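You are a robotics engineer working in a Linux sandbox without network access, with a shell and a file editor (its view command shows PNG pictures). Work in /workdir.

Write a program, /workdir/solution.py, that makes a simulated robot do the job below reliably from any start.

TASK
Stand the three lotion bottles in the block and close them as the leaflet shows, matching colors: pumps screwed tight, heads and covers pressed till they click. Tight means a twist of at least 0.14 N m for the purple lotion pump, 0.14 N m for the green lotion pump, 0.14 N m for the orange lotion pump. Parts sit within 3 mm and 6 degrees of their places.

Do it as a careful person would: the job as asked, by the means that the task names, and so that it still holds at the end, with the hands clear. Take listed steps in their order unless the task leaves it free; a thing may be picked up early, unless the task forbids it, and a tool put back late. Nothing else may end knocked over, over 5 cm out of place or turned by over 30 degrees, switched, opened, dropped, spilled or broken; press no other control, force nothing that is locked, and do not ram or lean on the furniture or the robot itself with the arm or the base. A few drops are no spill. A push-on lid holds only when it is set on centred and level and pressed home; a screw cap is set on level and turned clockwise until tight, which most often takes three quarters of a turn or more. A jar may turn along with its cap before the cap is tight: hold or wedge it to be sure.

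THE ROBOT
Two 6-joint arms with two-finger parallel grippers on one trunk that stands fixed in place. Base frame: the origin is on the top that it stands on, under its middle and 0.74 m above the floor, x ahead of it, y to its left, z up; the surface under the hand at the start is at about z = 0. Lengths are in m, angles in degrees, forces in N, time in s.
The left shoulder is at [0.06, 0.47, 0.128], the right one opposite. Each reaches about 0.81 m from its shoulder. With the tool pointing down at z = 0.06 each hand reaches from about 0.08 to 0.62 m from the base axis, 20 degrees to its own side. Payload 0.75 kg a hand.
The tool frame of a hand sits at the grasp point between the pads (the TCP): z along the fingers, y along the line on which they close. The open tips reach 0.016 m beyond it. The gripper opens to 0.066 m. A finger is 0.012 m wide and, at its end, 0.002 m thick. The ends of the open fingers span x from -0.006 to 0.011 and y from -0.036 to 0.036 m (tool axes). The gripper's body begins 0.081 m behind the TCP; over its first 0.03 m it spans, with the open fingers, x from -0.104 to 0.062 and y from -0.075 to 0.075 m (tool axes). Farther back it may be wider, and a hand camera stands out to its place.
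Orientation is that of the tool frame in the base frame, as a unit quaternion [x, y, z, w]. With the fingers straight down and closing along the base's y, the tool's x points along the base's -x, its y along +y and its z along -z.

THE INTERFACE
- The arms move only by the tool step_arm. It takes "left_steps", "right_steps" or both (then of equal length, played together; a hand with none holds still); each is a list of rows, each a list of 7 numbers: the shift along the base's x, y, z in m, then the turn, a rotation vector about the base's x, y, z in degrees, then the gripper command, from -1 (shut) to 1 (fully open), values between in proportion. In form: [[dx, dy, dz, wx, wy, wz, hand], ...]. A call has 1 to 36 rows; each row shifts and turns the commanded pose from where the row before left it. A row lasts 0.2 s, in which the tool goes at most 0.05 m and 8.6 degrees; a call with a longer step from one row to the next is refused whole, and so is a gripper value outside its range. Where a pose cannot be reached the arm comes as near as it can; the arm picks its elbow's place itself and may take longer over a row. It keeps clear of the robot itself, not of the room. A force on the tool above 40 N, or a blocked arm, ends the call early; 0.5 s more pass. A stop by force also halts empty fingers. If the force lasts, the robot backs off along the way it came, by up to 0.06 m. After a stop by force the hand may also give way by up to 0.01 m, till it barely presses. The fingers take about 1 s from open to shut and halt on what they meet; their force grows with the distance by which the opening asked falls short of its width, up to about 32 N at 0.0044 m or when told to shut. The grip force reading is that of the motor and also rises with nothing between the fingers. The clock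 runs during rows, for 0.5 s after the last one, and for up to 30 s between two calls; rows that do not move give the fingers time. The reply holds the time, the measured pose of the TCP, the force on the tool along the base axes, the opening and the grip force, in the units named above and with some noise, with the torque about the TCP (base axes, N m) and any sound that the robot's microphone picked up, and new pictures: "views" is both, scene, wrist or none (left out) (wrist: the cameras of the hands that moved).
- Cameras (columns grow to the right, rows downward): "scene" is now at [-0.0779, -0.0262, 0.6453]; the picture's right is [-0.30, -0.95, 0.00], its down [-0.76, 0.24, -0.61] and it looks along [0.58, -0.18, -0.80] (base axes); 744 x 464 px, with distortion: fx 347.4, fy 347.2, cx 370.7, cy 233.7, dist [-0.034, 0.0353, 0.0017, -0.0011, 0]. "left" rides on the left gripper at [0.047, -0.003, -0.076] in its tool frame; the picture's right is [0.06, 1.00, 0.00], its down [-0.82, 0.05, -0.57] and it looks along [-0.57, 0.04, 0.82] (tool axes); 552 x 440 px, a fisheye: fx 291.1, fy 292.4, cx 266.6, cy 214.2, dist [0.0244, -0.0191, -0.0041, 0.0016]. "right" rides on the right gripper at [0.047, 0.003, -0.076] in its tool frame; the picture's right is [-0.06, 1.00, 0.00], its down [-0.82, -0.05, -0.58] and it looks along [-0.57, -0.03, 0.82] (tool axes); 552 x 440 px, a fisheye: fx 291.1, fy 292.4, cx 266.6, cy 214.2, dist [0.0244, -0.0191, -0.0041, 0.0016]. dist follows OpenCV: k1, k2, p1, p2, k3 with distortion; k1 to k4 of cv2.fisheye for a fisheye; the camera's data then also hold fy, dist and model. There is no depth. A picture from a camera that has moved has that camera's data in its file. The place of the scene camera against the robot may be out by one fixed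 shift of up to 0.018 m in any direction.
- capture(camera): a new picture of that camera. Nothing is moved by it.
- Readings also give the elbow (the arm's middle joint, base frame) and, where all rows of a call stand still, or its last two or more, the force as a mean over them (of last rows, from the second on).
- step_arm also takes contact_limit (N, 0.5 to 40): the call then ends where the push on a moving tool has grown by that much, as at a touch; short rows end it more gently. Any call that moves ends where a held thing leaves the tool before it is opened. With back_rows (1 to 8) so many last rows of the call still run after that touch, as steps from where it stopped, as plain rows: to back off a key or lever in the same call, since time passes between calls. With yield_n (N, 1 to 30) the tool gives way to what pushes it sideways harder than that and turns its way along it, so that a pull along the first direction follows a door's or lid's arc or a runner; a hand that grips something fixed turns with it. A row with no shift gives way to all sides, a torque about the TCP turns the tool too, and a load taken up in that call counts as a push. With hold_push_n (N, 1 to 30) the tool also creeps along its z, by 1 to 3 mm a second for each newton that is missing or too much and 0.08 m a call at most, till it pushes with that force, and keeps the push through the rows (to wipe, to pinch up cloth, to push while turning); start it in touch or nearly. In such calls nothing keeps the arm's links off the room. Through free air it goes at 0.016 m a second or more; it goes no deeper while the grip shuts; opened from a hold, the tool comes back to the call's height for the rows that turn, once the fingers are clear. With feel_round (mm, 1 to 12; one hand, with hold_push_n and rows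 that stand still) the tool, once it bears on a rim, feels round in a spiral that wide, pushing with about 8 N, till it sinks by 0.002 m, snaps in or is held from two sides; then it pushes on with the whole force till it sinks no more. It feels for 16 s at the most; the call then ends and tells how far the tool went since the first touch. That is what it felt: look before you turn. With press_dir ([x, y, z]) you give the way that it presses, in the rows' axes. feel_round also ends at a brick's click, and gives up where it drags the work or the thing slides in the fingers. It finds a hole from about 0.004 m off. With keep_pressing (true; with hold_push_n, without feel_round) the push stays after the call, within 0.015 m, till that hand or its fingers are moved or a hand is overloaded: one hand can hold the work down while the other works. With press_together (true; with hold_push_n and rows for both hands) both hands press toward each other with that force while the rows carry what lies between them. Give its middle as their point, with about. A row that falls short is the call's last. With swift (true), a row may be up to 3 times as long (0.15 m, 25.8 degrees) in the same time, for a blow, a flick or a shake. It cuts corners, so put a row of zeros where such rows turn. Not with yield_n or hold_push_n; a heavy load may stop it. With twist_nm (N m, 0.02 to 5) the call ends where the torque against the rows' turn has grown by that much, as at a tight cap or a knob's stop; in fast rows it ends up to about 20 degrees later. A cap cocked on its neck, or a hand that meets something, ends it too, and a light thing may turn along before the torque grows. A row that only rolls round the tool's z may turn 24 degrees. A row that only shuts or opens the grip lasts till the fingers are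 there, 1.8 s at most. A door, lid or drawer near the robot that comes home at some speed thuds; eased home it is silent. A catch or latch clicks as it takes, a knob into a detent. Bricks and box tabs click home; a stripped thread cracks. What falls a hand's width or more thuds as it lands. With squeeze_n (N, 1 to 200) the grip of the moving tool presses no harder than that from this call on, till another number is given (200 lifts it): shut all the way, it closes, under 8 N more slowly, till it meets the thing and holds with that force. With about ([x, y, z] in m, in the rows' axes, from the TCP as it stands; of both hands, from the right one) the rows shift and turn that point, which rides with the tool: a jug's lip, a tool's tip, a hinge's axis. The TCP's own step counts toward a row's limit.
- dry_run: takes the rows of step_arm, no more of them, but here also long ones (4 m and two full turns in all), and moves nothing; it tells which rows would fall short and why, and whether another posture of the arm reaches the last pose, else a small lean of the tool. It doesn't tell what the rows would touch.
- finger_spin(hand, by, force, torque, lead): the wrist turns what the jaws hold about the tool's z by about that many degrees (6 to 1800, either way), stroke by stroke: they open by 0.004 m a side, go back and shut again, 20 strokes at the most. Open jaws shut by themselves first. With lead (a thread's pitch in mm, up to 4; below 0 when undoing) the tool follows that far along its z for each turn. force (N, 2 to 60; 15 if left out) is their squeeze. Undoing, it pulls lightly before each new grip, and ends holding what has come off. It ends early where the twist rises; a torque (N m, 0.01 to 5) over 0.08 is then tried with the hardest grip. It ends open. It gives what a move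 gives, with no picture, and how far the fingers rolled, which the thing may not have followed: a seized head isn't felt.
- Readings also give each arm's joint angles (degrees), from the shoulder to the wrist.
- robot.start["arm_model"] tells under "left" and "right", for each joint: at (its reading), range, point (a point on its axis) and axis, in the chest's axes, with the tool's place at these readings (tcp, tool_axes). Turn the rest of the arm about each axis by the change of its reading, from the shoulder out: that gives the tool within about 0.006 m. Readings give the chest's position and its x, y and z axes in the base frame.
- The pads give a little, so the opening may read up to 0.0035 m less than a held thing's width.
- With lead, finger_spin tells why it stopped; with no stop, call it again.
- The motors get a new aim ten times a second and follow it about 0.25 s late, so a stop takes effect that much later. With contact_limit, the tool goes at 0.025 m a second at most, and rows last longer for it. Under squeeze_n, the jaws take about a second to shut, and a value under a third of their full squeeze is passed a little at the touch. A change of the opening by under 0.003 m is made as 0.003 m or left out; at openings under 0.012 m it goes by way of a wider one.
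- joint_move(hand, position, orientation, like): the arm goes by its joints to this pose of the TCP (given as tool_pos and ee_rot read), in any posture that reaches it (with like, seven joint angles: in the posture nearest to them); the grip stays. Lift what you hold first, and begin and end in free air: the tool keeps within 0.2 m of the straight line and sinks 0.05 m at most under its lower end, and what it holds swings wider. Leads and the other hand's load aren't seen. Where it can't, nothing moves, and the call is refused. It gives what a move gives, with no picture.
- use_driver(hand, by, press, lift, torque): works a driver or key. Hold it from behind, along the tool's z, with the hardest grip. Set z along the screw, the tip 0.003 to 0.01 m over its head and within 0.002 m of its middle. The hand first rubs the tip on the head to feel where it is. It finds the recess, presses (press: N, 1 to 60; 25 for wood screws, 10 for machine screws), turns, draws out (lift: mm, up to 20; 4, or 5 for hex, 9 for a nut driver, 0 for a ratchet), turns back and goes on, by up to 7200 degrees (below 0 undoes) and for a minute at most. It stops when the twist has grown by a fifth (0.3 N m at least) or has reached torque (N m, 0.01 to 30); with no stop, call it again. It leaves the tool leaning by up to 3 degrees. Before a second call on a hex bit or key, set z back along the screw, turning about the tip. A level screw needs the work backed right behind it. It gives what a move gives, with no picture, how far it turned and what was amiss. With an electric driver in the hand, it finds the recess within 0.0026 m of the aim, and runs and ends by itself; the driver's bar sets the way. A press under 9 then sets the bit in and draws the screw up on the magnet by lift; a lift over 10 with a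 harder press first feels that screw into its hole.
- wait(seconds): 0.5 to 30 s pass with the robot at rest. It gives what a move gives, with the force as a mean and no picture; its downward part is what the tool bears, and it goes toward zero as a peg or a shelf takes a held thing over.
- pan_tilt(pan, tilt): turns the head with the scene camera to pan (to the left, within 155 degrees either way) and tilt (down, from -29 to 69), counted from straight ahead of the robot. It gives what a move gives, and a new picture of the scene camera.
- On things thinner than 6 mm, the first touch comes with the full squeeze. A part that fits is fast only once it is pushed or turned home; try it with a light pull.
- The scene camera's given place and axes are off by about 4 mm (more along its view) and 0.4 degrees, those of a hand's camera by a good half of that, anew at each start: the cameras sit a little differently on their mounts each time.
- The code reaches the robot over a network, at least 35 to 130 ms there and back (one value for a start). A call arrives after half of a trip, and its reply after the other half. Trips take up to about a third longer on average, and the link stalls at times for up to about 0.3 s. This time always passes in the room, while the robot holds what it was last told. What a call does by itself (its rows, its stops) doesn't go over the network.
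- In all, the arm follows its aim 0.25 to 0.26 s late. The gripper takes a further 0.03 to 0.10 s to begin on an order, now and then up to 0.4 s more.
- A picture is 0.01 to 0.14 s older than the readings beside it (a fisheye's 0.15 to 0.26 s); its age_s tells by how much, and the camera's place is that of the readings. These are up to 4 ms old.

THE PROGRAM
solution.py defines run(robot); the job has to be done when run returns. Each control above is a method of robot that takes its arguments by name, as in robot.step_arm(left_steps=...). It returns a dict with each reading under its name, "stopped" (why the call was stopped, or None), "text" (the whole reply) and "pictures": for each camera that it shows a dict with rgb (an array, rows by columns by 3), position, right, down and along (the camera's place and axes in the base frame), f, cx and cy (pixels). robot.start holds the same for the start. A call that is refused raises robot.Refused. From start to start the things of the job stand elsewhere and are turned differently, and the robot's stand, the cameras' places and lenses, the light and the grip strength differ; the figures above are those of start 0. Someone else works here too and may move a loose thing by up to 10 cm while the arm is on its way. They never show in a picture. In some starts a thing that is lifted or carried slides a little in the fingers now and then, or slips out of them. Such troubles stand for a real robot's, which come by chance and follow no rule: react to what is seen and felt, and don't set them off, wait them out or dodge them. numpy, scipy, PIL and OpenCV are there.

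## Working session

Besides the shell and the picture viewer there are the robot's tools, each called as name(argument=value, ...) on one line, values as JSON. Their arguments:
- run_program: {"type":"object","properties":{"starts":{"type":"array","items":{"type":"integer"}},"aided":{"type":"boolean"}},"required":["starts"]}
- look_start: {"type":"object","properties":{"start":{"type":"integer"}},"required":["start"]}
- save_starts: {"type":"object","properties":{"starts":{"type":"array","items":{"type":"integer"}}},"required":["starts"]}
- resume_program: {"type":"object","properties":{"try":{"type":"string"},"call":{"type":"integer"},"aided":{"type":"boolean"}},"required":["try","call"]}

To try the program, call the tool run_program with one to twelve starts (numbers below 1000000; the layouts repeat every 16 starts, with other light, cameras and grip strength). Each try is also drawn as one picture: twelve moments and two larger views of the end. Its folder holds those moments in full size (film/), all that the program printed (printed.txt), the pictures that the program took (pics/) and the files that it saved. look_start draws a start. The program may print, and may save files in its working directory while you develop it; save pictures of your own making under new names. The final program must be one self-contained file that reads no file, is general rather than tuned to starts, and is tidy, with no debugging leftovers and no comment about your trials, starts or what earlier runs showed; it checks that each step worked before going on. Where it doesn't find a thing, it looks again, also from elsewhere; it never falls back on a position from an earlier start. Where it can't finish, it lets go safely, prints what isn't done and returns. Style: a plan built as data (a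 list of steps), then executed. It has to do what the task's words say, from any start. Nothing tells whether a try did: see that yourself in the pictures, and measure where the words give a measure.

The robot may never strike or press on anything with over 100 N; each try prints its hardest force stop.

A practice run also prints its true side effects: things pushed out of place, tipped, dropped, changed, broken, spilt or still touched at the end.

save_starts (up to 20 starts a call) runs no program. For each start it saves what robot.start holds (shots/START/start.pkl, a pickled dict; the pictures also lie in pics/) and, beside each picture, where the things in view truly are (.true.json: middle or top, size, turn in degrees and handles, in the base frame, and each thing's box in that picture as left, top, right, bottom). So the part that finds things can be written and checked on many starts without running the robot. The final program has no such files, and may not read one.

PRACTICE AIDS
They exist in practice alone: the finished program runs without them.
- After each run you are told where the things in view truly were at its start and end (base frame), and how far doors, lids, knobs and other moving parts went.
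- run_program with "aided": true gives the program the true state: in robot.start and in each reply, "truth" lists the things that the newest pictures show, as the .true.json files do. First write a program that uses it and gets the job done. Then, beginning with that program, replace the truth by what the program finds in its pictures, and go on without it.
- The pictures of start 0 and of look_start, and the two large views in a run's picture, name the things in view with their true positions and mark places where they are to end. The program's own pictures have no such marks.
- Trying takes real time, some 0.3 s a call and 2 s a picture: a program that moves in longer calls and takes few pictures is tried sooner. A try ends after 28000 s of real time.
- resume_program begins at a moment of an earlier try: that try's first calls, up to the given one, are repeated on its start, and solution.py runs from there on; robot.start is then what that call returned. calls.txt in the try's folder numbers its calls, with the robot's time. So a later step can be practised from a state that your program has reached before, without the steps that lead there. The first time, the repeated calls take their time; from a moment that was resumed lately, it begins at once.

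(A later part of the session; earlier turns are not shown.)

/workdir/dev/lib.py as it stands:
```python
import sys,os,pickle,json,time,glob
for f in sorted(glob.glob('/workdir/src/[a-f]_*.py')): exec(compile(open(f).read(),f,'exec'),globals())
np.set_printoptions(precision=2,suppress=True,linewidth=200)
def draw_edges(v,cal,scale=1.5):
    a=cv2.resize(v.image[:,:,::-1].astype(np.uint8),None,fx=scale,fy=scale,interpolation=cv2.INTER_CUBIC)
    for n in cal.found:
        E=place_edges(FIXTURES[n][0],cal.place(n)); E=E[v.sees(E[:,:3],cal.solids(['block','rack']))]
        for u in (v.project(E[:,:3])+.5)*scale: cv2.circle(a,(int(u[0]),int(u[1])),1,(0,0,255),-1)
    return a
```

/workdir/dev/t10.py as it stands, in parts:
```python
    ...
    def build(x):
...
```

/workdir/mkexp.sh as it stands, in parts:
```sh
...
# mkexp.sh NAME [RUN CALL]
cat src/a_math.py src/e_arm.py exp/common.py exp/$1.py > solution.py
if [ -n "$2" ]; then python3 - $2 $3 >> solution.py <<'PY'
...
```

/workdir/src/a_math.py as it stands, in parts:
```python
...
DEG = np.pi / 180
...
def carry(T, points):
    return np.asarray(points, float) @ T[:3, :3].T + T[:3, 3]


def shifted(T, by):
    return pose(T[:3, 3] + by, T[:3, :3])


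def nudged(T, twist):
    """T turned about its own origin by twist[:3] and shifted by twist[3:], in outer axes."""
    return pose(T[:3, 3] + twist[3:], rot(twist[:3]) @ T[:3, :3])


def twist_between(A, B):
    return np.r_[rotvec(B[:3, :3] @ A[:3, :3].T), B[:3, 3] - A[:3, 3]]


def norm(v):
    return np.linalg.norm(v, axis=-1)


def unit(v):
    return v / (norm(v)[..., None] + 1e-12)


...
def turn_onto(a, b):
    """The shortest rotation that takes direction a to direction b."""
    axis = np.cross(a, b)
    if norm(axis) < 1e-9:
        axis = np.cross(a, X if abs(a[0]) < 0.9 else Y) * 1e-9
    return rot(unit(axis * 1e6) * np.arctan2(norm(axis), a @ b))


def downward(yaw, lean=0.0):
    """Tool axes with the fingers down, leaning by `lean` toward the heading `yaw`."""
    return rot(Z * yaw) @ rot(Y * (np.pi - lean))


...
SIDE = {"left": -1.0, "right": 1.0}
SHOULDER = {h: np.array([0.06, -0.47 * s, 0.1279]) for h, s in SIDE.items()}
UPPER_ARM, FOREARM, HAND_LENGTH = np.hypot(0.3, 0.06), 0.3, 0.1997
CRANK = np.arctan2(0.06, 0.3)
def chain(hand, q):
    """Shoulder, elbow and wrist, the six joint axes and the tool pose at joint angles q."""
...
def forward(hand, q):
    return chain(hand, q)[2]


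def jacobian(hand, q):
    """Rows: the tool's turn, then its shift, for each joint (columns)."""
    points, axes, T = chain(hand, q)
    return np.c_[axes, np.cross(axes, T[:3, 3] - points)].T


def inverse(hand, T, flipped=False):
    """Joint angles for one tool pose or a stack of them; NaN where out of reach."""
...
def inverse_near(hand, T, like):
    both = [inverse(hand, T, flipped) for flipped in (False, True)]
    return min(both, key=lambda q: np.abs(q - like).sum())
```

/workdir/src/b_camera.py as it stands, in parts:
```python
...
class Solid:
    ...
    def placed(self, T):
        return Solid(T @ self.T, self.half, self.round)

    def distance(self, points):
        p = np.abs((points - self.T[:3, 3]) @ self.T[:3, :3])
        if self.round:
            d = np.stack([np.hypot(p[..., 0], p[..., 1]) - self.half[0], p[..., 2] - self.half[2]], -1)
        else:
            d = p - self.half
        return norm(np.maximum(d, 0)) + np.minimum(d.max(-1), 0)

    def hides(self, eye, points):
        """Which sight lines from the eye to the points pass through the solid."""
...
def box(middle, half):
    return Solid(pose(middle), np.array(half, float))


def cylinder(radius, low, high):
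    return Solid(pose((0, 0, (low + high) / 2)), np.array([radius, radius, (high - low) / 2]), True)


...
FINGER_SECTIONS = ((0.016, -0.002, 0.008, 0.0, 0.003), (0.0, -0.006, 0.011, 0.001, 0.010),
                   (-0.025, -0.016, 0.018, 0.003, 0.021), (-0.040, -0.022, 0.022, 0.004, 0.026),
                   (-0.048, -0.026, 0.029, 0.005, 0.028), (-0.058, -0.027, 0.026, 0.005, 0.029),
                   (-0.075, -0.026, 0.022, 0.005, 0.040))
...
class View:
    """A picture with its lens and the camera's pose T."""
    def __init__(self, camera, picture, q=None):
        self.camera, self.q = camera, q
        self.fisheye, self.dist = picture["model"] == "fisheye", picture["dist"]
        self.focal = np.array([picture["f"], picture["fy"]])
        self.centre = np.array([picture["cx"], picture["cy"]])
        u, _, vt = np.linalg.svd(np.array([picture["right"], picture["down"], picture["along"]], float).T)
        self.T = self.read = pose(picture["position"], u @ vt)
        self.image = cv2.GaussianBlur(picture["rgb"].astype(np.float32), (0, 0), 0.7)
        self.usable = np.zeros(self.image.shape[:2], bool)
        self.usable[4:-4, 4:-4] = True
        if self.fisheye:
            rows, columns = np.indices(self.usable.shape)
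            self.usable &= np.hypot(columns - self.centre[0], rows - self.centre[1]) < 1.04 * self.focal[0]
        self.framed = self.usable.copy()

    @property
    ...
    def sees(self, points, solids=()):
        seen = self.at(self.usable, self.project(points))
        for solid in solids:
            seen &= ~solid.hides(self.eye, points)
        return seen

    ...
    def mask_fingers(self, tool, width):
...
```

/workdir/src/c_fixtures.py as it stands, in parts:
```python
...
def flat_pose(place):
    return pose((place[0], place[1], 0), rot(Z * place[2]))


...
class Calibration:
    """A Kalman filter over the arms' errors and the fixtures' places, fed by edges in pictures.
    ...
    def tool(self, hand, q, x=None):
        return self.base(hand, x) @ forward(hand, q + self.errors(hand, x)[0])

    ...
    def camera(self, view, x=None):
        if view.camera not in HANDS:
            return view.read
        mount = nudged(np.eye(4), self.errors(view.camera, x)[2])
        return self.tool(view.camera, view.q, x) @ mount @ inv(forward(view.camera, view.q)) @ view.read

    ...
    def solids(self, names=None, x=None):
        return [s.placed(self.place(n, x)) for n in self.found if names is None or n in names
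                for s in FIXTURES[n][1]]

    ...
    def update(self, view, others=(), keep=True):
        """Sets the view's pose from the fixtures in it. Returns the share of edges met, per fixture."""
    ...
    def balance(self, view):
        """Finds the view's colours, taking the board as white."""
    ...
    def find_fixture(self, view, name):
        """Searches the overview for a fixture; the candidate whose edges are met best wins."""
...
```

```bash
cd /workdir && cat > src/e_arm.py <<'E'


# ---------------------------------------------------------------- driving an arm

FULL_OPENING = 0.066


class Trouble(Exception):
    """A step did not go as planned; the robot looks again and plans anew."""


class Link:
    """Calls the robot and keeps its newest readings."""

    def __init__(self, robot):
        self.robot, self.state = robot, dict(robot.start)

    def call(self, name, **arguments):
        try:
            reply = getattr(self.robot, name)(**arguments)
        except self.robot.Refused as refusal:
            raise Trouble(f"{name} was refused: {refusal}") from None
        self.state.update(reply)
        return reply


class Servo:
    """Learns how far each soft joint rests from its command: friction plus sag."""

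    def __init__(self, hand):
        self.hand = hand
        self.gains = DEG * np.array([[0.08, 0, 0, 0, 0], [0.95, 0, -1.1, -0.8, -0.9], [0.37, 0, 0, -0.3, 0],
                                     [0.05, 0, 0, 0, -0.7], [0.28, 0, 0, 0, -0.5], [0.05, 0, 0, 0, 0]])
        spread = DEG * np.array([[0, 0, 0, 0, 0], [0.1, 0.2, 0.5, 0.4, 0.4], [0.05, 0.1, 0, 0.3, 0.3],
                                 [0, 0, 0, 0, 0.2], [0.03, 0.05, 0, 0, 0.3], [0, 0, 0, 0, 0]])
        self.doubt = np.array([np.diag(row ** 2) for row in spread])

    @property
    def band(self):
        return self.gains[:, 0]

    def terms(self, q, way):
        _, axes, T = chain(self.hand, q)
        one = np.ones(6)
        return np.c_[way, one, one * np.sin(q[1] + CRANK), one * np.sin(q[1] + q[2]), axes @ np.cross(Z, T[:3, 2])]

    def lead(self, q, way):
        return (self.terms(q, way) * self.gains).sum(1)

    def learn(self, q, way, lead, joints):
        terms = self.terms(q, way)
        for j in np.nonzero(joints)[0]:
            spread = self.doubt[j] @ terms[j]
            gain = spread / (terms[j] @ spread + (0.2 * DEG) ** 2)
            self.gains[j] += gain * np.clip(lead[j] - terms[j] @ self.gains[j], -0.7 * DEG, 0.7 * DEG)
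            self.doubt[j] -= np.outer(gain, spread)


class Arm:
    """One arm, moved in true (calibrated) coordinates."""

    def __init__(self, link, hand, calibration):
        self.link, self.hand, self.calibration = link, hand, calibration
        self.servo = Servo(hand)
        self.opening = FULL_OPENING
        self.forget_command()

    def reading(self, name):
        return np.array(self.link.state[f"{self.hand}_{name}"], float)

    @property
    def q(self):
        coarse = self.reading("joint angles")[[0, 1, 3, 4, 5, 6]] * DEG
        T = pose(self.reading("tool_pos"), Rotation.from_quat(self.reading("ee_rot")).as_matrix())
        fine = inverse_near(self.hand, T, coarse)
        return fine if np.abs(fine - coarse).max() < 2 * DEG else coarse

    @property
    def pose(self):
        return self.calibration.tool(self.hand, self.q)

    @property
    def width(self):
        return float(self.reading("gripper_width"))

    def joints(self, T):
        return self.calibration.joints(self.hand, T)

    def forget_command(self):
        self.way = np.zeros(6)
        self.command, self.synced = self.q + self.servo.lead(self.q, self.way), False

    def sync(self, q):
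        """An absolute move through free air, which also makes the standing command known."""
        command = q + self.servo.lead(q, np.zeros(6))
        T = forward(self.hand, command)
        self.link.call("joint_move", hand=self.hand, position=list(T[:3, 3]),
                       orientation=list(Rotation.from_matrix(T[:3, :3]).as_quat()),
                       like=list(np.insert(command / DEG, 2, 0.0)))
        self.command, self.way, self.synced = command, np.zeros(6), True

    def send(self, commands, still=2, **options):
        """Plays joint commands as rows. Returns the last reply."""
        rows, last = [], forward(self.hand, self.command)
        grip = float(np.clip(2 * self.opening / FULL_OPENING - 1, -1, 1))
        for command in commands:
            T = forward(self.hand, command)
            step = twist_between(last, T)
            n = int(max(norm(step[3:]) / 0.049, norm(step[:3]) / (8.4 * DEG))) + 1
            rows += [[*step[3:] / n, *step[:3] / n / DEG, grip]] * n
            last, self.command = T, command
        rows += [[0, 0, 0, 0, 0, 0, grip]] * still
        for batch in np.array_split(rows, (len(rows) + 35) // 36):
            reply = self.link.call("step_arm", **{f"{self.hand}_steps": batch.tolist()}, **options)
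            if reply["stopped"] or "out of reach" in reply["text"]:
                self.forget_command()
                return {**reply, "stopped": reply["stopped"] or "out of reach"}
        return reply

    def follow(self, path, still=2, learn=False, **options):
        """Runs through joint angles, leading each joint by its sag and friction."""
        before = self.q
        turned, commands = before.copy(), []
        for q in path:
            way = np.where(np.abs(q - before) > 0.01 * DEG, np.sign(q - before), self.way)
            turned = np.where(way != self.way, before, turned)
            self.way, before = way, q
            commands.append(q + self.servo.lead(q, way))
        reply = self.send(commands, still, **options)
        if learn and not reply["stopped"]:
            self.servo.learn(self.q, self.way, self.command - self.q, np.abs(path[-1] - turned) > 1.5 * DEG)
        return reply

    def line(self, T, pace):
        """Joint angles along the straight line from where the tool is to T."""
        A = self.pose
        step = twist_between(A, T)
        n = int(max(norm(step[3:]) / pace, norm(step[:3]) / min(pace * 5, 7.5 * DEG))) + 1
        path = self.joints(np.array([nudged(A, step * k / n) for k in range(1, n + 1)]))
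        if not np.isfinite(path).all() or np.abs(np.diff(path, axis=0, prepend=[self.q])).max() > 45 * DEG:
            raise Trouble("a pose is out of reach")
        return path

    def move(self, T, pace=0.01, **options):
        return self.follow(self.line(T, pace), **options)

    def settle(self, T, across=0.0008, along=0.0015, rounds=5):
        """Corrects the command until the tool rests at T. Returns the remaining shift."""
        goal = self.joints(T)
        for _ in range(rounds):
            q, miss = self.q, twist_between(self.pose, T)
            if norm(miss[3:5]) < across and abs(miss[5]) < along and norm(miss[:3]) < 1.2 * DEG:
                break
            error = goal - q
            effect = jacobian(self.hand, q) * error
            share = np.max([norm(effect[3:5].T) / across, np.abs(effect[5]) / along, np.abs(error) / DEG], 0)
            way = np.where(share > 0.4, np.sign(error), 0)
            slack = 0.85 * np.abs(way - self.way) * self.servo.band
            self.way = np.where(way != 0, way, self.way)
            if not np.isfinite(error).all() or self.send([self.command + np.abs(way) * 0.9 * error + way * slack])["stopped"]:
                raise Trouble("the hand could not be brought into place")
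        return twist_between(self.pose, T)[3:]

    def set_jaws(self, opening, **options):
        rows = int(abs(opening - self.width) / 0.012) + 3
        self.opening = opening
        return self.send([], still=rows, **options)
E
cat > src/f_plan.py <<'E'


# ---------------------------------------------------------------- clearance and paths

JOINT_LOW = np.array([-170, -25, 26, -165, 15, -168]) * DEG
JOINT_HIGH = np.array([170, 67, 160, 165, 120, 168]) * DEG
TABLE = box((0.3, 0, -0.1), (1, 1, 0.1))
STAND = [cylinder(0.06, 0, 0.7)] + [cylinder(radius, 0, top).placed(pose(SHOULDER[hand] * [1, 1, 0]))
                                    for hand in HANDS for radius, top in ((0.125, 0.025), (0.08, 0.17))]
WALLS = [box((0.3, side * 0.7, 0.5), (1, 0.1, 0.5)) for side in (-1, 1)] + [box((0.82, 0, 0.5), (0.1, 1, 0.5))]
BODY_BALLS = np.array([[x, y, -0.085, 0.018] for x in (-0.01, 0.01) for y in np.linspace(-0.064, 0.064, 6)]
                      + [[0.051, 0, -0.080, 0.017], [0.035, 0, -0.092, 0.016], [-0.055, 0, -0.115, 0.028]]
                      + [[x, y, z, 0.016] for x, z in ((-0.075, -0.103), (-0.098, -0.098), (-0.105, -0.120),
                                                       (-0.08, -0.128)) for y in (-0.013, 0.013)]
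                      + [[0, 0, z, 0.042] for z in (-0.125, -0.16, -0.2)])


def hand_balls(opening):
    """Balls (x, y, z, radius) in tool axes that outline the hand, with some room to spare."""
    sections, balls = np.array(FINGER_SECTIONS)[::-1], []
    for z in np.r_[0.016, 0.012, 0.007, np.arange(0, -0.07, -0.008)]:
        x0, x1, y0, y1 = (np.interp(z, sections[:, 0], column) for column in sections[:, 1:].T)
        spare = np.interp(z, [-0.04, 0.012], [0.004, 0.0003])
        balls += [[x, side * (opening / 2 + y), z, spare] for side in (-1, 1)
                  for x in np.linspace(x0, x1, 3) for y in (y0, y1)]
    return np.vstack([balls, BODY_BALLS])


def ball_gaps(T, balls, solids, enough=0.03):
    """For each pose in the stack T: the least gap between the balls, carried by it, and the solids."""
    points = balls[:, :3] @ T[:, :3, :3].transpose(0, 2, 1) + T[:, None, :3, 3]
    low, high = (points - balls[:, 3:]).min(1), (points + balls[:, 3:]).max(1)
    gaps = np.full(len(T), enough)
    for solid in solids:
        extent = np.abs(solid.T[:3, :3]) @ solid.half + enough
        near = ((low < solid.T[:3, 3] + extent) & (high > solid.T[:3, 3] - extent)).all(1)
        if near.any():
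            gaps[near] = np.minimum(gaps[near], (solid.distance(points[near]) - balls[:, 3]).min(1))
    return gaps


def elbow_of(hand, q):
    heading, slope = SIDE[hand] * q[..., 0], q[..., 1] + CRANK
    way = np.stack([np.cos(heading) * np.sin(slope), np.sin(heading) * np.sin(slope), np.cos(slope)], -1)
    return SHOULDER[hand] + UPPER_ARM * way


def posture_ok(hand, T, q, solids):
    """Which postures keep within the joints' range, with the forearm clear of hand and solids."""
    ok = ((q > JOINT_LOW) & (q < JOINT_HIGH)).all(1)
    elbow, wrist = elbow_of(hand, q[ok]), carry_each(T[ok], -HAND_LENGTH * Z)
    forearm = elbow[:, None] + np.linspace(0, 0.9, 8)[:, None] * (wrist - elbow)[:, None]
    clear = norm(forearm - carry_each(T[ok], np.array([-0.09, 0, -0.117]))[:, None]).min(1) > 0.07
    for solid in solids:
        if solid.T[2, 3] + solid.half.max() > 0.16 and solid is not TABLE:
            clear &= solid.distance(forearm).min(1) > 0.04
    ok[ok] = clear
    return ok


def arm_solids(arm):
    """Cylinders that hold an arm as it stands."""
    T = arm.pose
    joints = [SHOULDER[arm.hand], elbow_of(arm.hand, arm.q), carry(T, -HAND_LENGTH * Z)]
    limbs = [cylinder(0.05, -0.03, norm(b - a) + 0.03).placed(pose(a, turn_onto(Z, unit(b - a))))
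             for a, b in zip(joints, joints[1:])]
    return limbs + [box((-0.025, 0, -0.11), (0.095, 0.08, 0.045)).placed(T), box((0, 0, -0.025), (0.03, 0.065, 0.042)).placed(T)]


def raised(hand, q, by):
    """The posture with the hand higher, and drawn in as far as the arm's reach demands."""
    T = shifted(forward(hand, q), by * Z)
    wrist = carry(T, -HAND_LENGTH * Z) - SHOULDER[hand]
    radius = np.sqrt(max(0.59 ** 2 - wrist[2] ** 2, 0.01))
    return inverse(hand, shifted(T, -max(norm(wrist[:2]) - radius, 0) * unit(wrist * [1, 1, 0]))) if by else q


def joint_path(hand, corners):
    """Joint angles through the corners, spaced to be played as rows, slower near each corner."""
    path = []
    for a, b in zip(corners, corners[1:]):
        sweep = max(np.abs(b - a).max(), np.abs(b - a)[[1, 2, 4]].sum() / 2)
        step = twist_between(forward(hand, a), forward(hand, b))
        n = int(max(norm(step[3:]) / 0.03, norm(step[:3]) / (7 * DEG), sweep / (7 * DEG))) + 2
        share = np.arange(1, n + 1) / n
        path += list(a + (share - 0.08 * np.sin(2 * np.pi * share))[:, None] * (b - a))
    return np.array(path)


def free_path(arm, goal, balls, solids):
    """A joint path to the goal that keeps clear of the solids, over raised corners if need be."""
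    start = arm.q
    lifts = sorted(itertools.product((0, 0.04, 0.08, 0.13, 0.2), repeat=2), key=sum)
    for (first, last), over in itertools.chain(itertools.product(lifts, [False]), itertools.product(lifts, [True])):
        corners = [start, raised(arm.hand, start, first), raised(arm.hand, goal, last), goal]
        if over:
            corners.insert(2, np.r_[(start[0] + goal[0]) / 2, 0, 60 * DEG, 0, 90 * DEG, (start[5] + goal[5]) / 2])
        corners = [q for q, before in zip(corners, [None] + corners) if q is not before]
        if not np.isfinite(corners).all():
            continue
        path = joint_path(arm.hand, corners)
        dense = np.vstack([start, path]).repeat(2, 0)
        dense = (dense[:-1] + dense[1:]) / 2
        T = np.array([arm.calibration.tool(arm.hand, q) for q in dense])
        gaps = ball_gaps(T, balls, solids)
        away = norm(T[:, None, :3, 3] - T[[0, -1], :3, 3])
        needed = np.minimum((gaps[[0, -1]] - 0.003 + 0.2 * away).min(1), 0.022)
        if (gaps >= needed).all() and (posture_ok(arm.hand, T, dense, solids) | (away[:, 0] < 0.03)).all():
            return path
    return None
E
python3 - <<'E'
p='src/a_math.py'; s=open(p).read()
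s=s.replace('''def shifted(T, by):''','''def carry_each(T, point):
    return T[..., :3, :3] @ point + T[..., :3, 3]


def shifted(T, by):''')
open(p,'w').write(s)
p='src/b_camera.py'; s=open(p).read()
s=s.replace('''        self.framed = self.usable.copy()
''','''        self.framed, self.screens = self.usable.copy(), []
''').replace('''        for solid in solids:
            seen &= ~solid.hides(self.eye, points)
        return seen''','''        for solid in (*self.screens, *solids):
            seen[seen] = ~solid.hides(self.eye, points[seen])
        return seen''')
open(p,'w').write(s)
E
cat > dev/t16.py <<'E'
from lib import *
SURVEY = ((0.22, 0.28, 0.22, -25, 0), (0.36, 0.36, 0.19, -90, 12), (0.47, 0.27, 0.19, -140, -12),
          (0.42, 0.12, 0.19, -175, -15), (0.38, 0.10, 0.19, -20, -20), (0.25, 0.04, 0.19, 35, -10), (0.30, 0.14, 0.2, 70, -10), (0.15, 0.12, 0.21, -75, 10))
class A: pass
cal=Calibration()
sol=[TABLE,*STAND,*WALLS,box((.3,0,.07),(.3,.45,.07)),FIXTURES['leaflet'][1][0].placed(flat_pose((.51,.09,0)))]
for h in HANDS:
    a=A(); a.hand=h; a.calibration=cal; s=-SIDE[h]; a.q=inverse(h,pose((.3,s*.42,.25),downward(0)))
    for x,y,z,yaw,lean in SURVEY:
        T=pose((x,s*y,z),downward(s*yaw*DEG,lean*DEG)); q=inverse(h,T); t=time.time()
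        p=free_path(a,q,hand_balls(.066),sol)
        print(h,q/DEG,posture_ok(h,T[None],q[None],sol),ball_gaps(T[None],hand_balls(.066),sol),None if p is None else len(p),time.time()-t); a.q=q
E
cd dev; python3 t16.py
```

```text
left [ 49.9  -20.99 112.86  -0.    88.13  24.9 ] [ True] [0.03] 7 0.00276947021484375
left [ 12.86  -9.13 108.39  11.95  78.28 -79.32] [ True] [0.03] 16 0.003641843795776367
left [  30.94   16.19   76.48  -11.41   83.49 -108.15] [ True] [0.03] 9 0.002812623977661133
left [  48.97   22.44   67.45  -12.22   81.35 -125.12] [ True] [0.03] 7 0.0024912357330322266
left [ 45.68  49.61  20.7   10.75 127.36  30.88] [False] [0.03] None 0.2935967445373535
left [61.96 21.25 68.58  9.93 88.96 96.89] [ True] [0.03] 11 0.003033161163330078
left [ 49.74   5.92  88.56   8.79  80.63 118.68] [ True] [0.03] 6 0.0022144317626953125
left [ 75.64  -6.09 101.04  -0.12  75.05   0.66] [ True] [0.03] 22 0.004547595977783203
right [ 49.9  -20.99 112.86  -0.    88.13  24.9 ] [ True] [0.03] 7 0.0023648738861083984
right [ 12.86  -9.13 108.39  11.95  78.28 -79.32] [ True] [0.03] 16 0.0035610198974609375
right [  30.94   16.19   76.48  -11.41   83.49 -108.15] [ True] [0.03] 9 0.0026001930236816406
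right [  48.97   22.44   67.45  -12.22   81.35 -125.12] [ True] [0.03] 7 0.002437114715576172
right [ 45.68  49.61  20.7   10.75 127.36  30.88] [False] [0.03] None 0.2962322235107422
right [61.96 21.25 68.58  9.93 88.96 96.89] [ True] [0.03] 11 0.0030143260955810547
right [ 49.74   5.92  88.56   8.79  80.63 118.68] [ True] [0.03] 6 0.0021944046020507812
right [ 75.64  -6.09 101.04  -0.12  75.05   0.66] [ True] [0.03] 22 0.004564523696899414
```

```bash
cd /workdir && cat > src/g_steps.py <<'E'


# ---------------------------------------------------------------- the job

PARK = (0.30, 0.42, 0.25, 0, 0)
SURVEY = ((0.22, 0.28, 0.22, -25, 0), (0.36, 0.36, 0.19, -90, 12), (0.47, 0.27, 0.19, -140, -12),
          (0.42, 0.12, 0.19, -175, -15), (0.40, 0.16, 0.19, -15, -8), (0.25, 0.04, 0.19, 35, -10),
          (0.30, 0.14, 0.20, 75, -10), (0.15, 0.12, 0.21, -75, 10))
UNSEEN = box((0.3, 0, 0), (0.32, 0.45, 0.145))


def mirrored(hand, x, y, z, yaw, lean):
    """A tool pose given for the left arm, for either arm."""
    return pose((x, -SIDE[hand] * y, z), downward(-SIDE[hand] * yaw * DEG, lean * DEG))


class Job:
    def __init__(self, robot):
        self.link, self.calibration = Link(robot), Calibration()
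        self.arms = {hand: Arm(self.link, hand, self.calibration) for hand in HANDS}
        self.views = []

    def other(self, arm):
        return next(a for a in self.arms.values() if a is not arm)

    def travel(self, arm, T, solids):
        path = free_path(arm, arm.joints(T), hand_balls(arm.opening), solids)
        if path is None:
            raise Trouble("there is no free way")
        if arm.follow(path, learn=True)["stopped"]:
            raise Trouble("the arm was stopped on its way")

    def look(self, arm):
        reply = arm.send([], views="wrist")
        view = View(arm.hand, reply["pictures"][arm.hand], arm.q)
        view.T = self.calibration.camera(view)
        view.mask_fingers(arm.pose, arm.width)
        view.screens = arm_solids(self.other(arm))
        met = self.calibration.update(view)
        print(arm.hand[0], int(view.aligned), sum(m.sum() for m in met.values()), sum(len(m) for m in met.values()), end=" | ")
        self.calibration.balance(view)
        self.views.append(view)
        return view

    def survey(self):
        for arm in self.arms.values():
            arm.sync(arm.joints(mirrored(arm.hand, *PARK)))
        view = View("scene", self.link.call("pan_tilt", pan=4, tilt=54)["pictures"]["scene"])
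        self.calibration.balance(view)
        for name in FIXTURES:
            print(name, self.calibration.find_fixture(view, name), end=" ")
        for arm in self.arms.values():
            solids = [UNSEEN, *STAND, *WALLS, *self.calibration.solids(["leaflet"]), *arm_solids(self.other(arm))]
            for stop in SURVEY:
                try:
                    self.travel(arm, mirrored(arm.hand, *stop), solids)
                    self.look(arm)
                except Trouble as trouble:
                    print(trouble)
            self.travel(arm, mirrored(arm.hand, *PARK), solids)


def run(robot):
    Job(robot).survey()
E
cat > dev/tail.py <<'E'


# ---- dev only
import pickle as _pickle, traceback as _tb, time as _time
class _Rec:
    def __init__(s, robot):
        s.r = robot; s.Refused = robot.Refused; s.start = robot.start; s.log = [("start", {}, s.strip(robot.start))]
    def strip(s, r):
        r = dict(r); r["pictures"] = {c: {k: v for k, v in p.items() if k != "rgb"} for c, p in (r.get("pictures") or {}).items()}; return r
    def __getattr__(s, name):
        def f(**kw):
            try: r = getattr(s.r, name)(**kw)
            except s.r.Refused as e:
                s.log.append((name, kw, {"refused": str(e)})); raise
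            s.log.append((name, kw, s.strip(r)))
            if len(s.log) % 40 == 0: s.save()
            return r
        return f
    def save(s): _pickle.dump(s.log, open("log.pkl", "wb"))
_run = run
def run(robot):
    rec = _Rec(robot)
    try: _run(rec)
    except Exception: _tb.print_exc()
    finally: rec.save(); print("cpu %.0f" % _time.process_time())
E
cat > build.sh <<'E'
#!/bin/bash
# build.sh [final]
cd /workdir; cat src/[a-g]_*.py > solution.py
[ "$1" = final ] || cat dev/tail.py >> solution.py
python3 -m py_compile solution.py && wc -l solution.py
E
chmod +x build.sh && ./build.sh
```

```text
974 solution.py
```

run_program(starts=[1,2,3,7], aided=true)

```text
start 1: the program ran to its end; ended at 103 s after 37 calls; force stops 0; side effects: none; picture: runs/018_start1/film.png
truly, at the start (base frame, m): capping block middle [0.386, 0.106, 0.027], turned 97.0 degrees; purple lotion bottle middle [0.336, 0.305, 0.053], turned -90.0 degrees; green lotion bottle middle [0.226, 0.277, 0.053], turned 169.0 degrees; orange lotion bottle middle [0.426, 0.281, 0.053], turned 176.0 degrees; purple lotion pump middle [0.186, -0.121, 0.025], turned -166.0 degrees; purple pump head middle [0.226, 0.048, 0.019], turned -74.0 degrees; purple pump cover middle [0.448, -0.234, 0.027], turned -9.0 degrees; green lotion pump middle [0.421, -0.11, 0.066], turned -90.0 degrees; green pump head middle [0.156, 0.278, 0.009], turned -64.0 degrees; green pump cover middle [0.339, -0.215, 0.028], turned 136.0 degrees; orange lotion pump middle [0.344, -0.078, 0.025], turned 166.0 degrees; orange pump head middle [0.268, 0.068, 0.019], turned 25.0 degrees; orange pump cover middle [0.259, -0.219, 0.028], turned 90.0 degrees; pump rack middle [0.336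, -0.11, 0.043], turned -90.0 degrees; white prep board middle [0.326, 0.09, 0.005], turned -90.0 degrees; guest towel middle [0.296, -0.403, 0.019], its own corners [[0.24, -0.294, 0.003], [0.224, -0.432, 0.019], [0.186, -0.512, 0.007], [0.314, -0.306, 0.05]], 33% lying open
truly, at the end (base frame, m): capping block middle [0.386, 0.106, 0.027], turned 97.0 degrees; purple lotion bottle middle [0.336, 0.305, 0.053], turned -90.0 degrees; green lotion bottle middle [0.226, 0.277, 0.053], turned 169.0 degrees; orange lotion bottle middle [0.426, 0.281, 0.053], turned 176.0 degrees; purple lotion pump middle [0.186, -0.121, 0.025], turned -166.0 degrees; purple pump head middle [0.226, 0.048, 0.019], turned -74.0 degrees; purple pump cover middle [0.448, -0.234, 0.027], turned -9.0 degrees; green lotion pump middle [0.421, -0.11, 0.066], turned -90.0 degrees; green pump head middle [0.156, 0.278, 0.009], turned -64.0 degrees; green pump cover middle [0.339, -0.215, 0.028], turned 136.0 degrees; orange lotion pump middle [0.344, -0.078, 0.025], turned 166.0 degrees; orange pump head middle [0.268, 0.068, 0.019], turned 25.0 degrees; orange pump cover middle [0.259, -0.219, 0.028], turned 90.0 degrees; guest towel middle [0.296, -0.403, 0.019], its own corners [[0.24, -0.294, 0.003], [0.224, -0.432, 0.019], [0.186, -0.512, 0.007], [0.314, -0.306, 0.05]], 33% lying open; pump rack middle [0.336, -0.11, 0.043], turned -90.0 degrees; white prep board middle [0.326, 0.09, 0.005], turned -90.0 degrees
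block True board True rack True leaflet True l 1 269 320 | l 1 451 543 | l 1 370 399 | l 1 352 394 | l 1 343 370 | l 1 318 367 | l 1 325 335 | l 1 307 341 | r 1 126 149 | r 1 307 432 | r 1 161 221 | r 1 256 299 | r 1 129 163 | r 1 238 301 | r 1 149 196 | r 1 231 302 | cpu 11

start 2: the program ran to its end; ended at 103 s after 37 calls; force stops 0; side effects: none; picture: runs/018_start2/film.png
truly, at the start (base frame, m): capping block middle [0.346, 0.09, 0.027], turned -90.0 degrees; purple lotion bottle middle [0.437, 0.162, 0.053], turned 11.0 degrees; green lotion bottle middle [0.237, 0.251, 0.053], turned 85.0 degrees; orange lotion bottle middle [0.455, 0.08, 0.053], turned -86.0 degrees; purple lotion pump middle [0.171, -0.166, 0.016], turned -177.0 degrees; purple pump head middle [0.175, -0.002, 0.019], turned -76.0 degrees; purple pump cover middle [0.39, -0.225, 0.027], turned 161.0 degrees; green lotion pump middle [0.412, -0.085, 0.028], turned 172.0 degrees; green pump head middle [0.145, 0.3, 0.009], turned -87.0 degrees; green pump cover middle [0.303, -0.234, 0.028], turned 138.0 degrees; orange lotion pump middle [0.336, -0.11, 0.066], turned -90.0 degrees; orange pump head middle [0.169, -0.045, 0.019], turned -135.0 degrees; orange pump cover middle [0.163, -0.301, 0.018], turned -83.0 degrees; pump rack middle [0.336, -0.11, 0.043], turned -90.0 degrees; white prep board middle [0.326, 0.09, 0.005], turned -90.0 degrees; guest towel middle [0.296, -0.403, 0.019], its own corners [[0.24, -0.294, 0.003], [0.224, -0.432, 0.019], [0.186, -0.512, 0.007], [0.314, -0.306, 0.05]], 33% lying open
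truly, at the end (base frame, m): capping block middle [0.346, 0.09, 0.027], turned -90.0 degrees; purple lotion bottle middle [0.437, 0.162, 0.053], turned 11.0 degrees; green lotion bottle middle [0.237, 0.251, 0.053], turned 85.0 degrees; orange lotion bottle middle [0.455, 0.08, 0.053], turned -86.0 degrees; purple lotion pump middle [0.171, -0.166, 0.016], turned -177.0 degrees; purple pump head middle [0.175, -0.002, 0.019], turned -76.0 degrees; purple pump cover middle [0.39, -0.225, 0.027], turned 161.0 degrees; green lotion pump middle [0.412, -0.085, 0.028], turned 172.0 degrees; green pump head middle [0.145, 0.3, 0.009], turned -87.0 degrees; green pump cover middle [0.303, -0.234, 0.028], turned 138.0 degrees; orange lotion pump middle [0.336, -0.11, 0.066], turned -90.0 degrees; orange pump head middle [0.169, -0.045, 0.019], turned -135.0 degrees; orange pump cover middle [0.163, -0.301, 0.018], turned -83.0 degrees; guest towel middle [0.296, -0.403, 0.019], its own corners [[0.24, -0.294, 0.003], [0.224, -0.432, 0.019], [0.186, -0.512, 0.007], [0.314, -0.306, 0.05]], 33% lying open; pump rack middle [0.336, -0.11, 0.043], turned -90.0 degrees; white prep board middle [0.326, 0.09, 0.005], turned -90.0 degrees
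block True board True rack True leaflet True l 1 232 263 | l 1 401 527 | l 1 400 427 | l 1 323 335 | l 1 413 440 | l 1 386 410 | l 1 323 341 | l 1 299 373 | r 1 108 119 | r 1 330 469 | r 1 247 315 | r 1 183 211 | r 1 255 297 | r 1 338 388 | r 1 144 169 | r 1 279 373 | cpu 11

start 3: the program ran to its end; ended at 103 s after 37 calls; force stops 0; side effects: none; picture: runs/018_start3/film.png
truly, at the start (base frame, m): capping block middle [0.346, 0.14, 0.027], turned -90.0 degrees; purple lotion bottle middle [0.451, 0.33, 0.053], turned 24.0 degrees; green lotion bottle middle [0.1, 0.315, 0.021], turned 38.0 degrees; orange lotion bottle middle [0.451, 0.012, 0.053], turned -85.0 degrees; purple lotion pump middle [0.138, -0.053, 0.016], turned -89.0 degrees; purple pump head middle [0.273, 0.038, 0.019], turned -95.0 degrees; purple pump cover middle [0.378, -0.162, 0.027], turned -5.0 degrees; green lotion pump middle [0.436, 0.092, 0.025], turned 167.0 degrees; green pump head middle [0.137, 0.271, 0.009], turned -174.0 degrees; green pump cover middle [0.307, -0.184, 0.028], turned -32.0 degrees; orange lotion pump middle [0.432, 0.17, 0.025], turned -179.0 degrees; orange pump head middle [0.172, 0.016, 0.019], turned -12.0 degrees; orange pump cover middle [0.222, -0.182, 0.028], turned -136.0 degrees; pump rack middle [0.336, -0.06, 0.043], turned -90.0 degrees; guest towel middle [0.296, -0.353, 0.019], its own corners [[0.24, -0.243, 0.003], [0.224, -0.382, 0.019], [0.186, -0.462, 0.007], [0.315, -0.256, 0.05]], 33% lying open; white prep board middle [0.326, 0.14, 0.005], turned -90.0 degrees
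truly, at the end (base frame, m): capping block middle [0.346, 0.14, 0.027], turned -90.0 degrees; purple lotion bottle middle [0.451, 0.33, 0.053], turned 24.0 degrees; green lotion bottle middle [0.1, 0.315, 0.021], turned 38.0 degrees; orange lotion bottle middle [0.451, 0.012, 0.053], turned -85.0 degrees; purple lotion pump middle [0.138, -0.053, 0.016], turned -89.0 degrees; purple pump head middle [0.273, 0.038, 0.019], turned -95.0 degrees; purple pump cover middle [0.378, -0.162, 0.027], turned -5.0 degrees; green lotion pump middle [0.436, 0.092, 0.025], turned 167.0 degrees; green pump head middle [0.137, 0.271, 0.009], turned -174.0 degrees; green pump cover middle [0.307, -0.184, 0.028], turned -32.0 degrees; orange lotion pump middle [0.432, 0.17, 0.025], turned -179.0 degrees; orange pump head middle [0.172, 0.016, 0.019], turned -12.0 degrees; orange pump cover middle [0.222, -0.182, 0.028], turned -136.0 degrees; guest towel middle [0.296, -0.353, 0.019], its own corners [[0.24, -0.243, 0.003], [0.224, -0.382, 0.019], [0.186, -0.462, 0.007], [0.315, -0.256, 0.05]], 33% lying open; white prep board middle [0.326, 0.14, 0.005], turned -90.0 degrees; pump rack middle [0.336, -0.06, 0.043], turned -90.0 degrees
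block True board True rack True leaflet True l 1 269 301 | l 1 420 545 | l 1 424 451 | l 1 333 352 | l 1 420 457 | l 1 406 437 | l 1 364 408 | l 1 286 357 | r 1 95 103 | r 1 340 473 | r 1 195 253 | r 1 152 172 | r 1 188 233 | r 1 314 350 | r 1 103 115 | r 1 322 408 | cpu 11

start 7: the program ran to its end; ended at 103 s after 37 calls; force stops 0; side effects: none; picture: runs/018_start7/film.png
truly, at the start (base frame, m): capping block middle [0.346, 0.09, 0.027], turned -90.0 degrees; purple lotion bottle middle [0.315, 0.309, 0.053], turned -180.0 degrees; green lotion bottle middle [0.172, 0.253, 0.053], turned -156.0 degrees; orange lotion bottle middle [0.437, 0.27, 0.053], turned 25.0 degrees; purple lotion pump middle [0.222, -0.192, 0.025], turned -79.0 degrees; purple pump head middle [0.224, -0.025, 0.019], turned -111.0 degrees; purple pump cover middle [0.517, -0.157, 0.015], turned -83.0 degrees; green lotion pump middle [0.426, 0.005, 0.025], turned 173.0 degrees; green pump head middle [0.247, 0.228, 0.019], turned -141.0 degrees; green pump cover middle [0.383, -0.203, 0.027], turned 37.0 degrees; orange lotion pump middle [0.461, -0.129, 0.025], turned 171.0 degrees; orange pump head middle [0.223, 0.025, 0.019], turned 42.0 degrees; orange pump cover middle [0.277, -0.258, 0.018], turned -61.0 degrees; pump rack middle [0.336, -0.11, 0.043], turned -90.0 degrees; white prep board middle [0.326, 0.09, 0.005], turned -90.0 degrees; capping leaflet middle [0.593, 0.09, 0.133], turned -90.0 degrees
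truly, at the end (base frame, m): capping block middle [0.346, 0.09, 0.027], turned -90.0 degrees; purple lotion bottle middle [0.315, 0.309, 0.053], turned -180.0 degrees; green lotion bottle middle [0.172, 0.253, 0.053], turned -156.0 degrees; orange lotion bottle middle [0.437, 0.27, 0.053], turned 25.0 degrees; purple lotion pump middle [0.222, -0.192, 0.025], turned -79.0 degrees; purple pump head middle [0.224, -0.025, 0.019], turned -111.0 degrees; purple pump cover middle [0.517, -0.157, 0.015], turned -83.0 degrees; green lotion pump middle [0.426, 0.005, 0.025], turned 173.0 degrees; green pump head middle [0.247, 0.228, 0.019], turned -141.0 degrees; green pump cover middle [0.383, -0.203, 0.027], turned 37.0 degrees; orange lotion pump middle [0.461, -0.129, 0.025], turned 171.0 degrees; orange pump head middle [0.223, 0.025, 0.019], turned 42.0 degrees; orange pump cover middle [0.277, -0.258, 0.018], turned -61.0 degrees; guest towel middle [0.296, -0.403, 0.019], its own corners [[0.24, -0.293, 0.003], [0.224, -0.432, 0.019], [0.186, -0.512, 0.007], [0.315, -0.306, 0.05]], 33% lying open; pump rack middle [0.336, -0.11, 0.043], turned -90.0 degrees; white prep board middle [0.326, 0.09, 0.005], turned -90.0 degrees
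block True board True rack True leaflet True l 1 198 224 | l 1 438 534 | l 1 413 427 | l 1 340 349 | l 1 404 427 | l 1 389 401 | l 1 324 340 | l 1 356 386 | r 1 143 153 | r 1 241 455 | r 1 233 303 | r 1 199 212 | r 1 271 345 | r 1 355 398 | r 1 161 185 | r 1 286 389 | cpu 11
```

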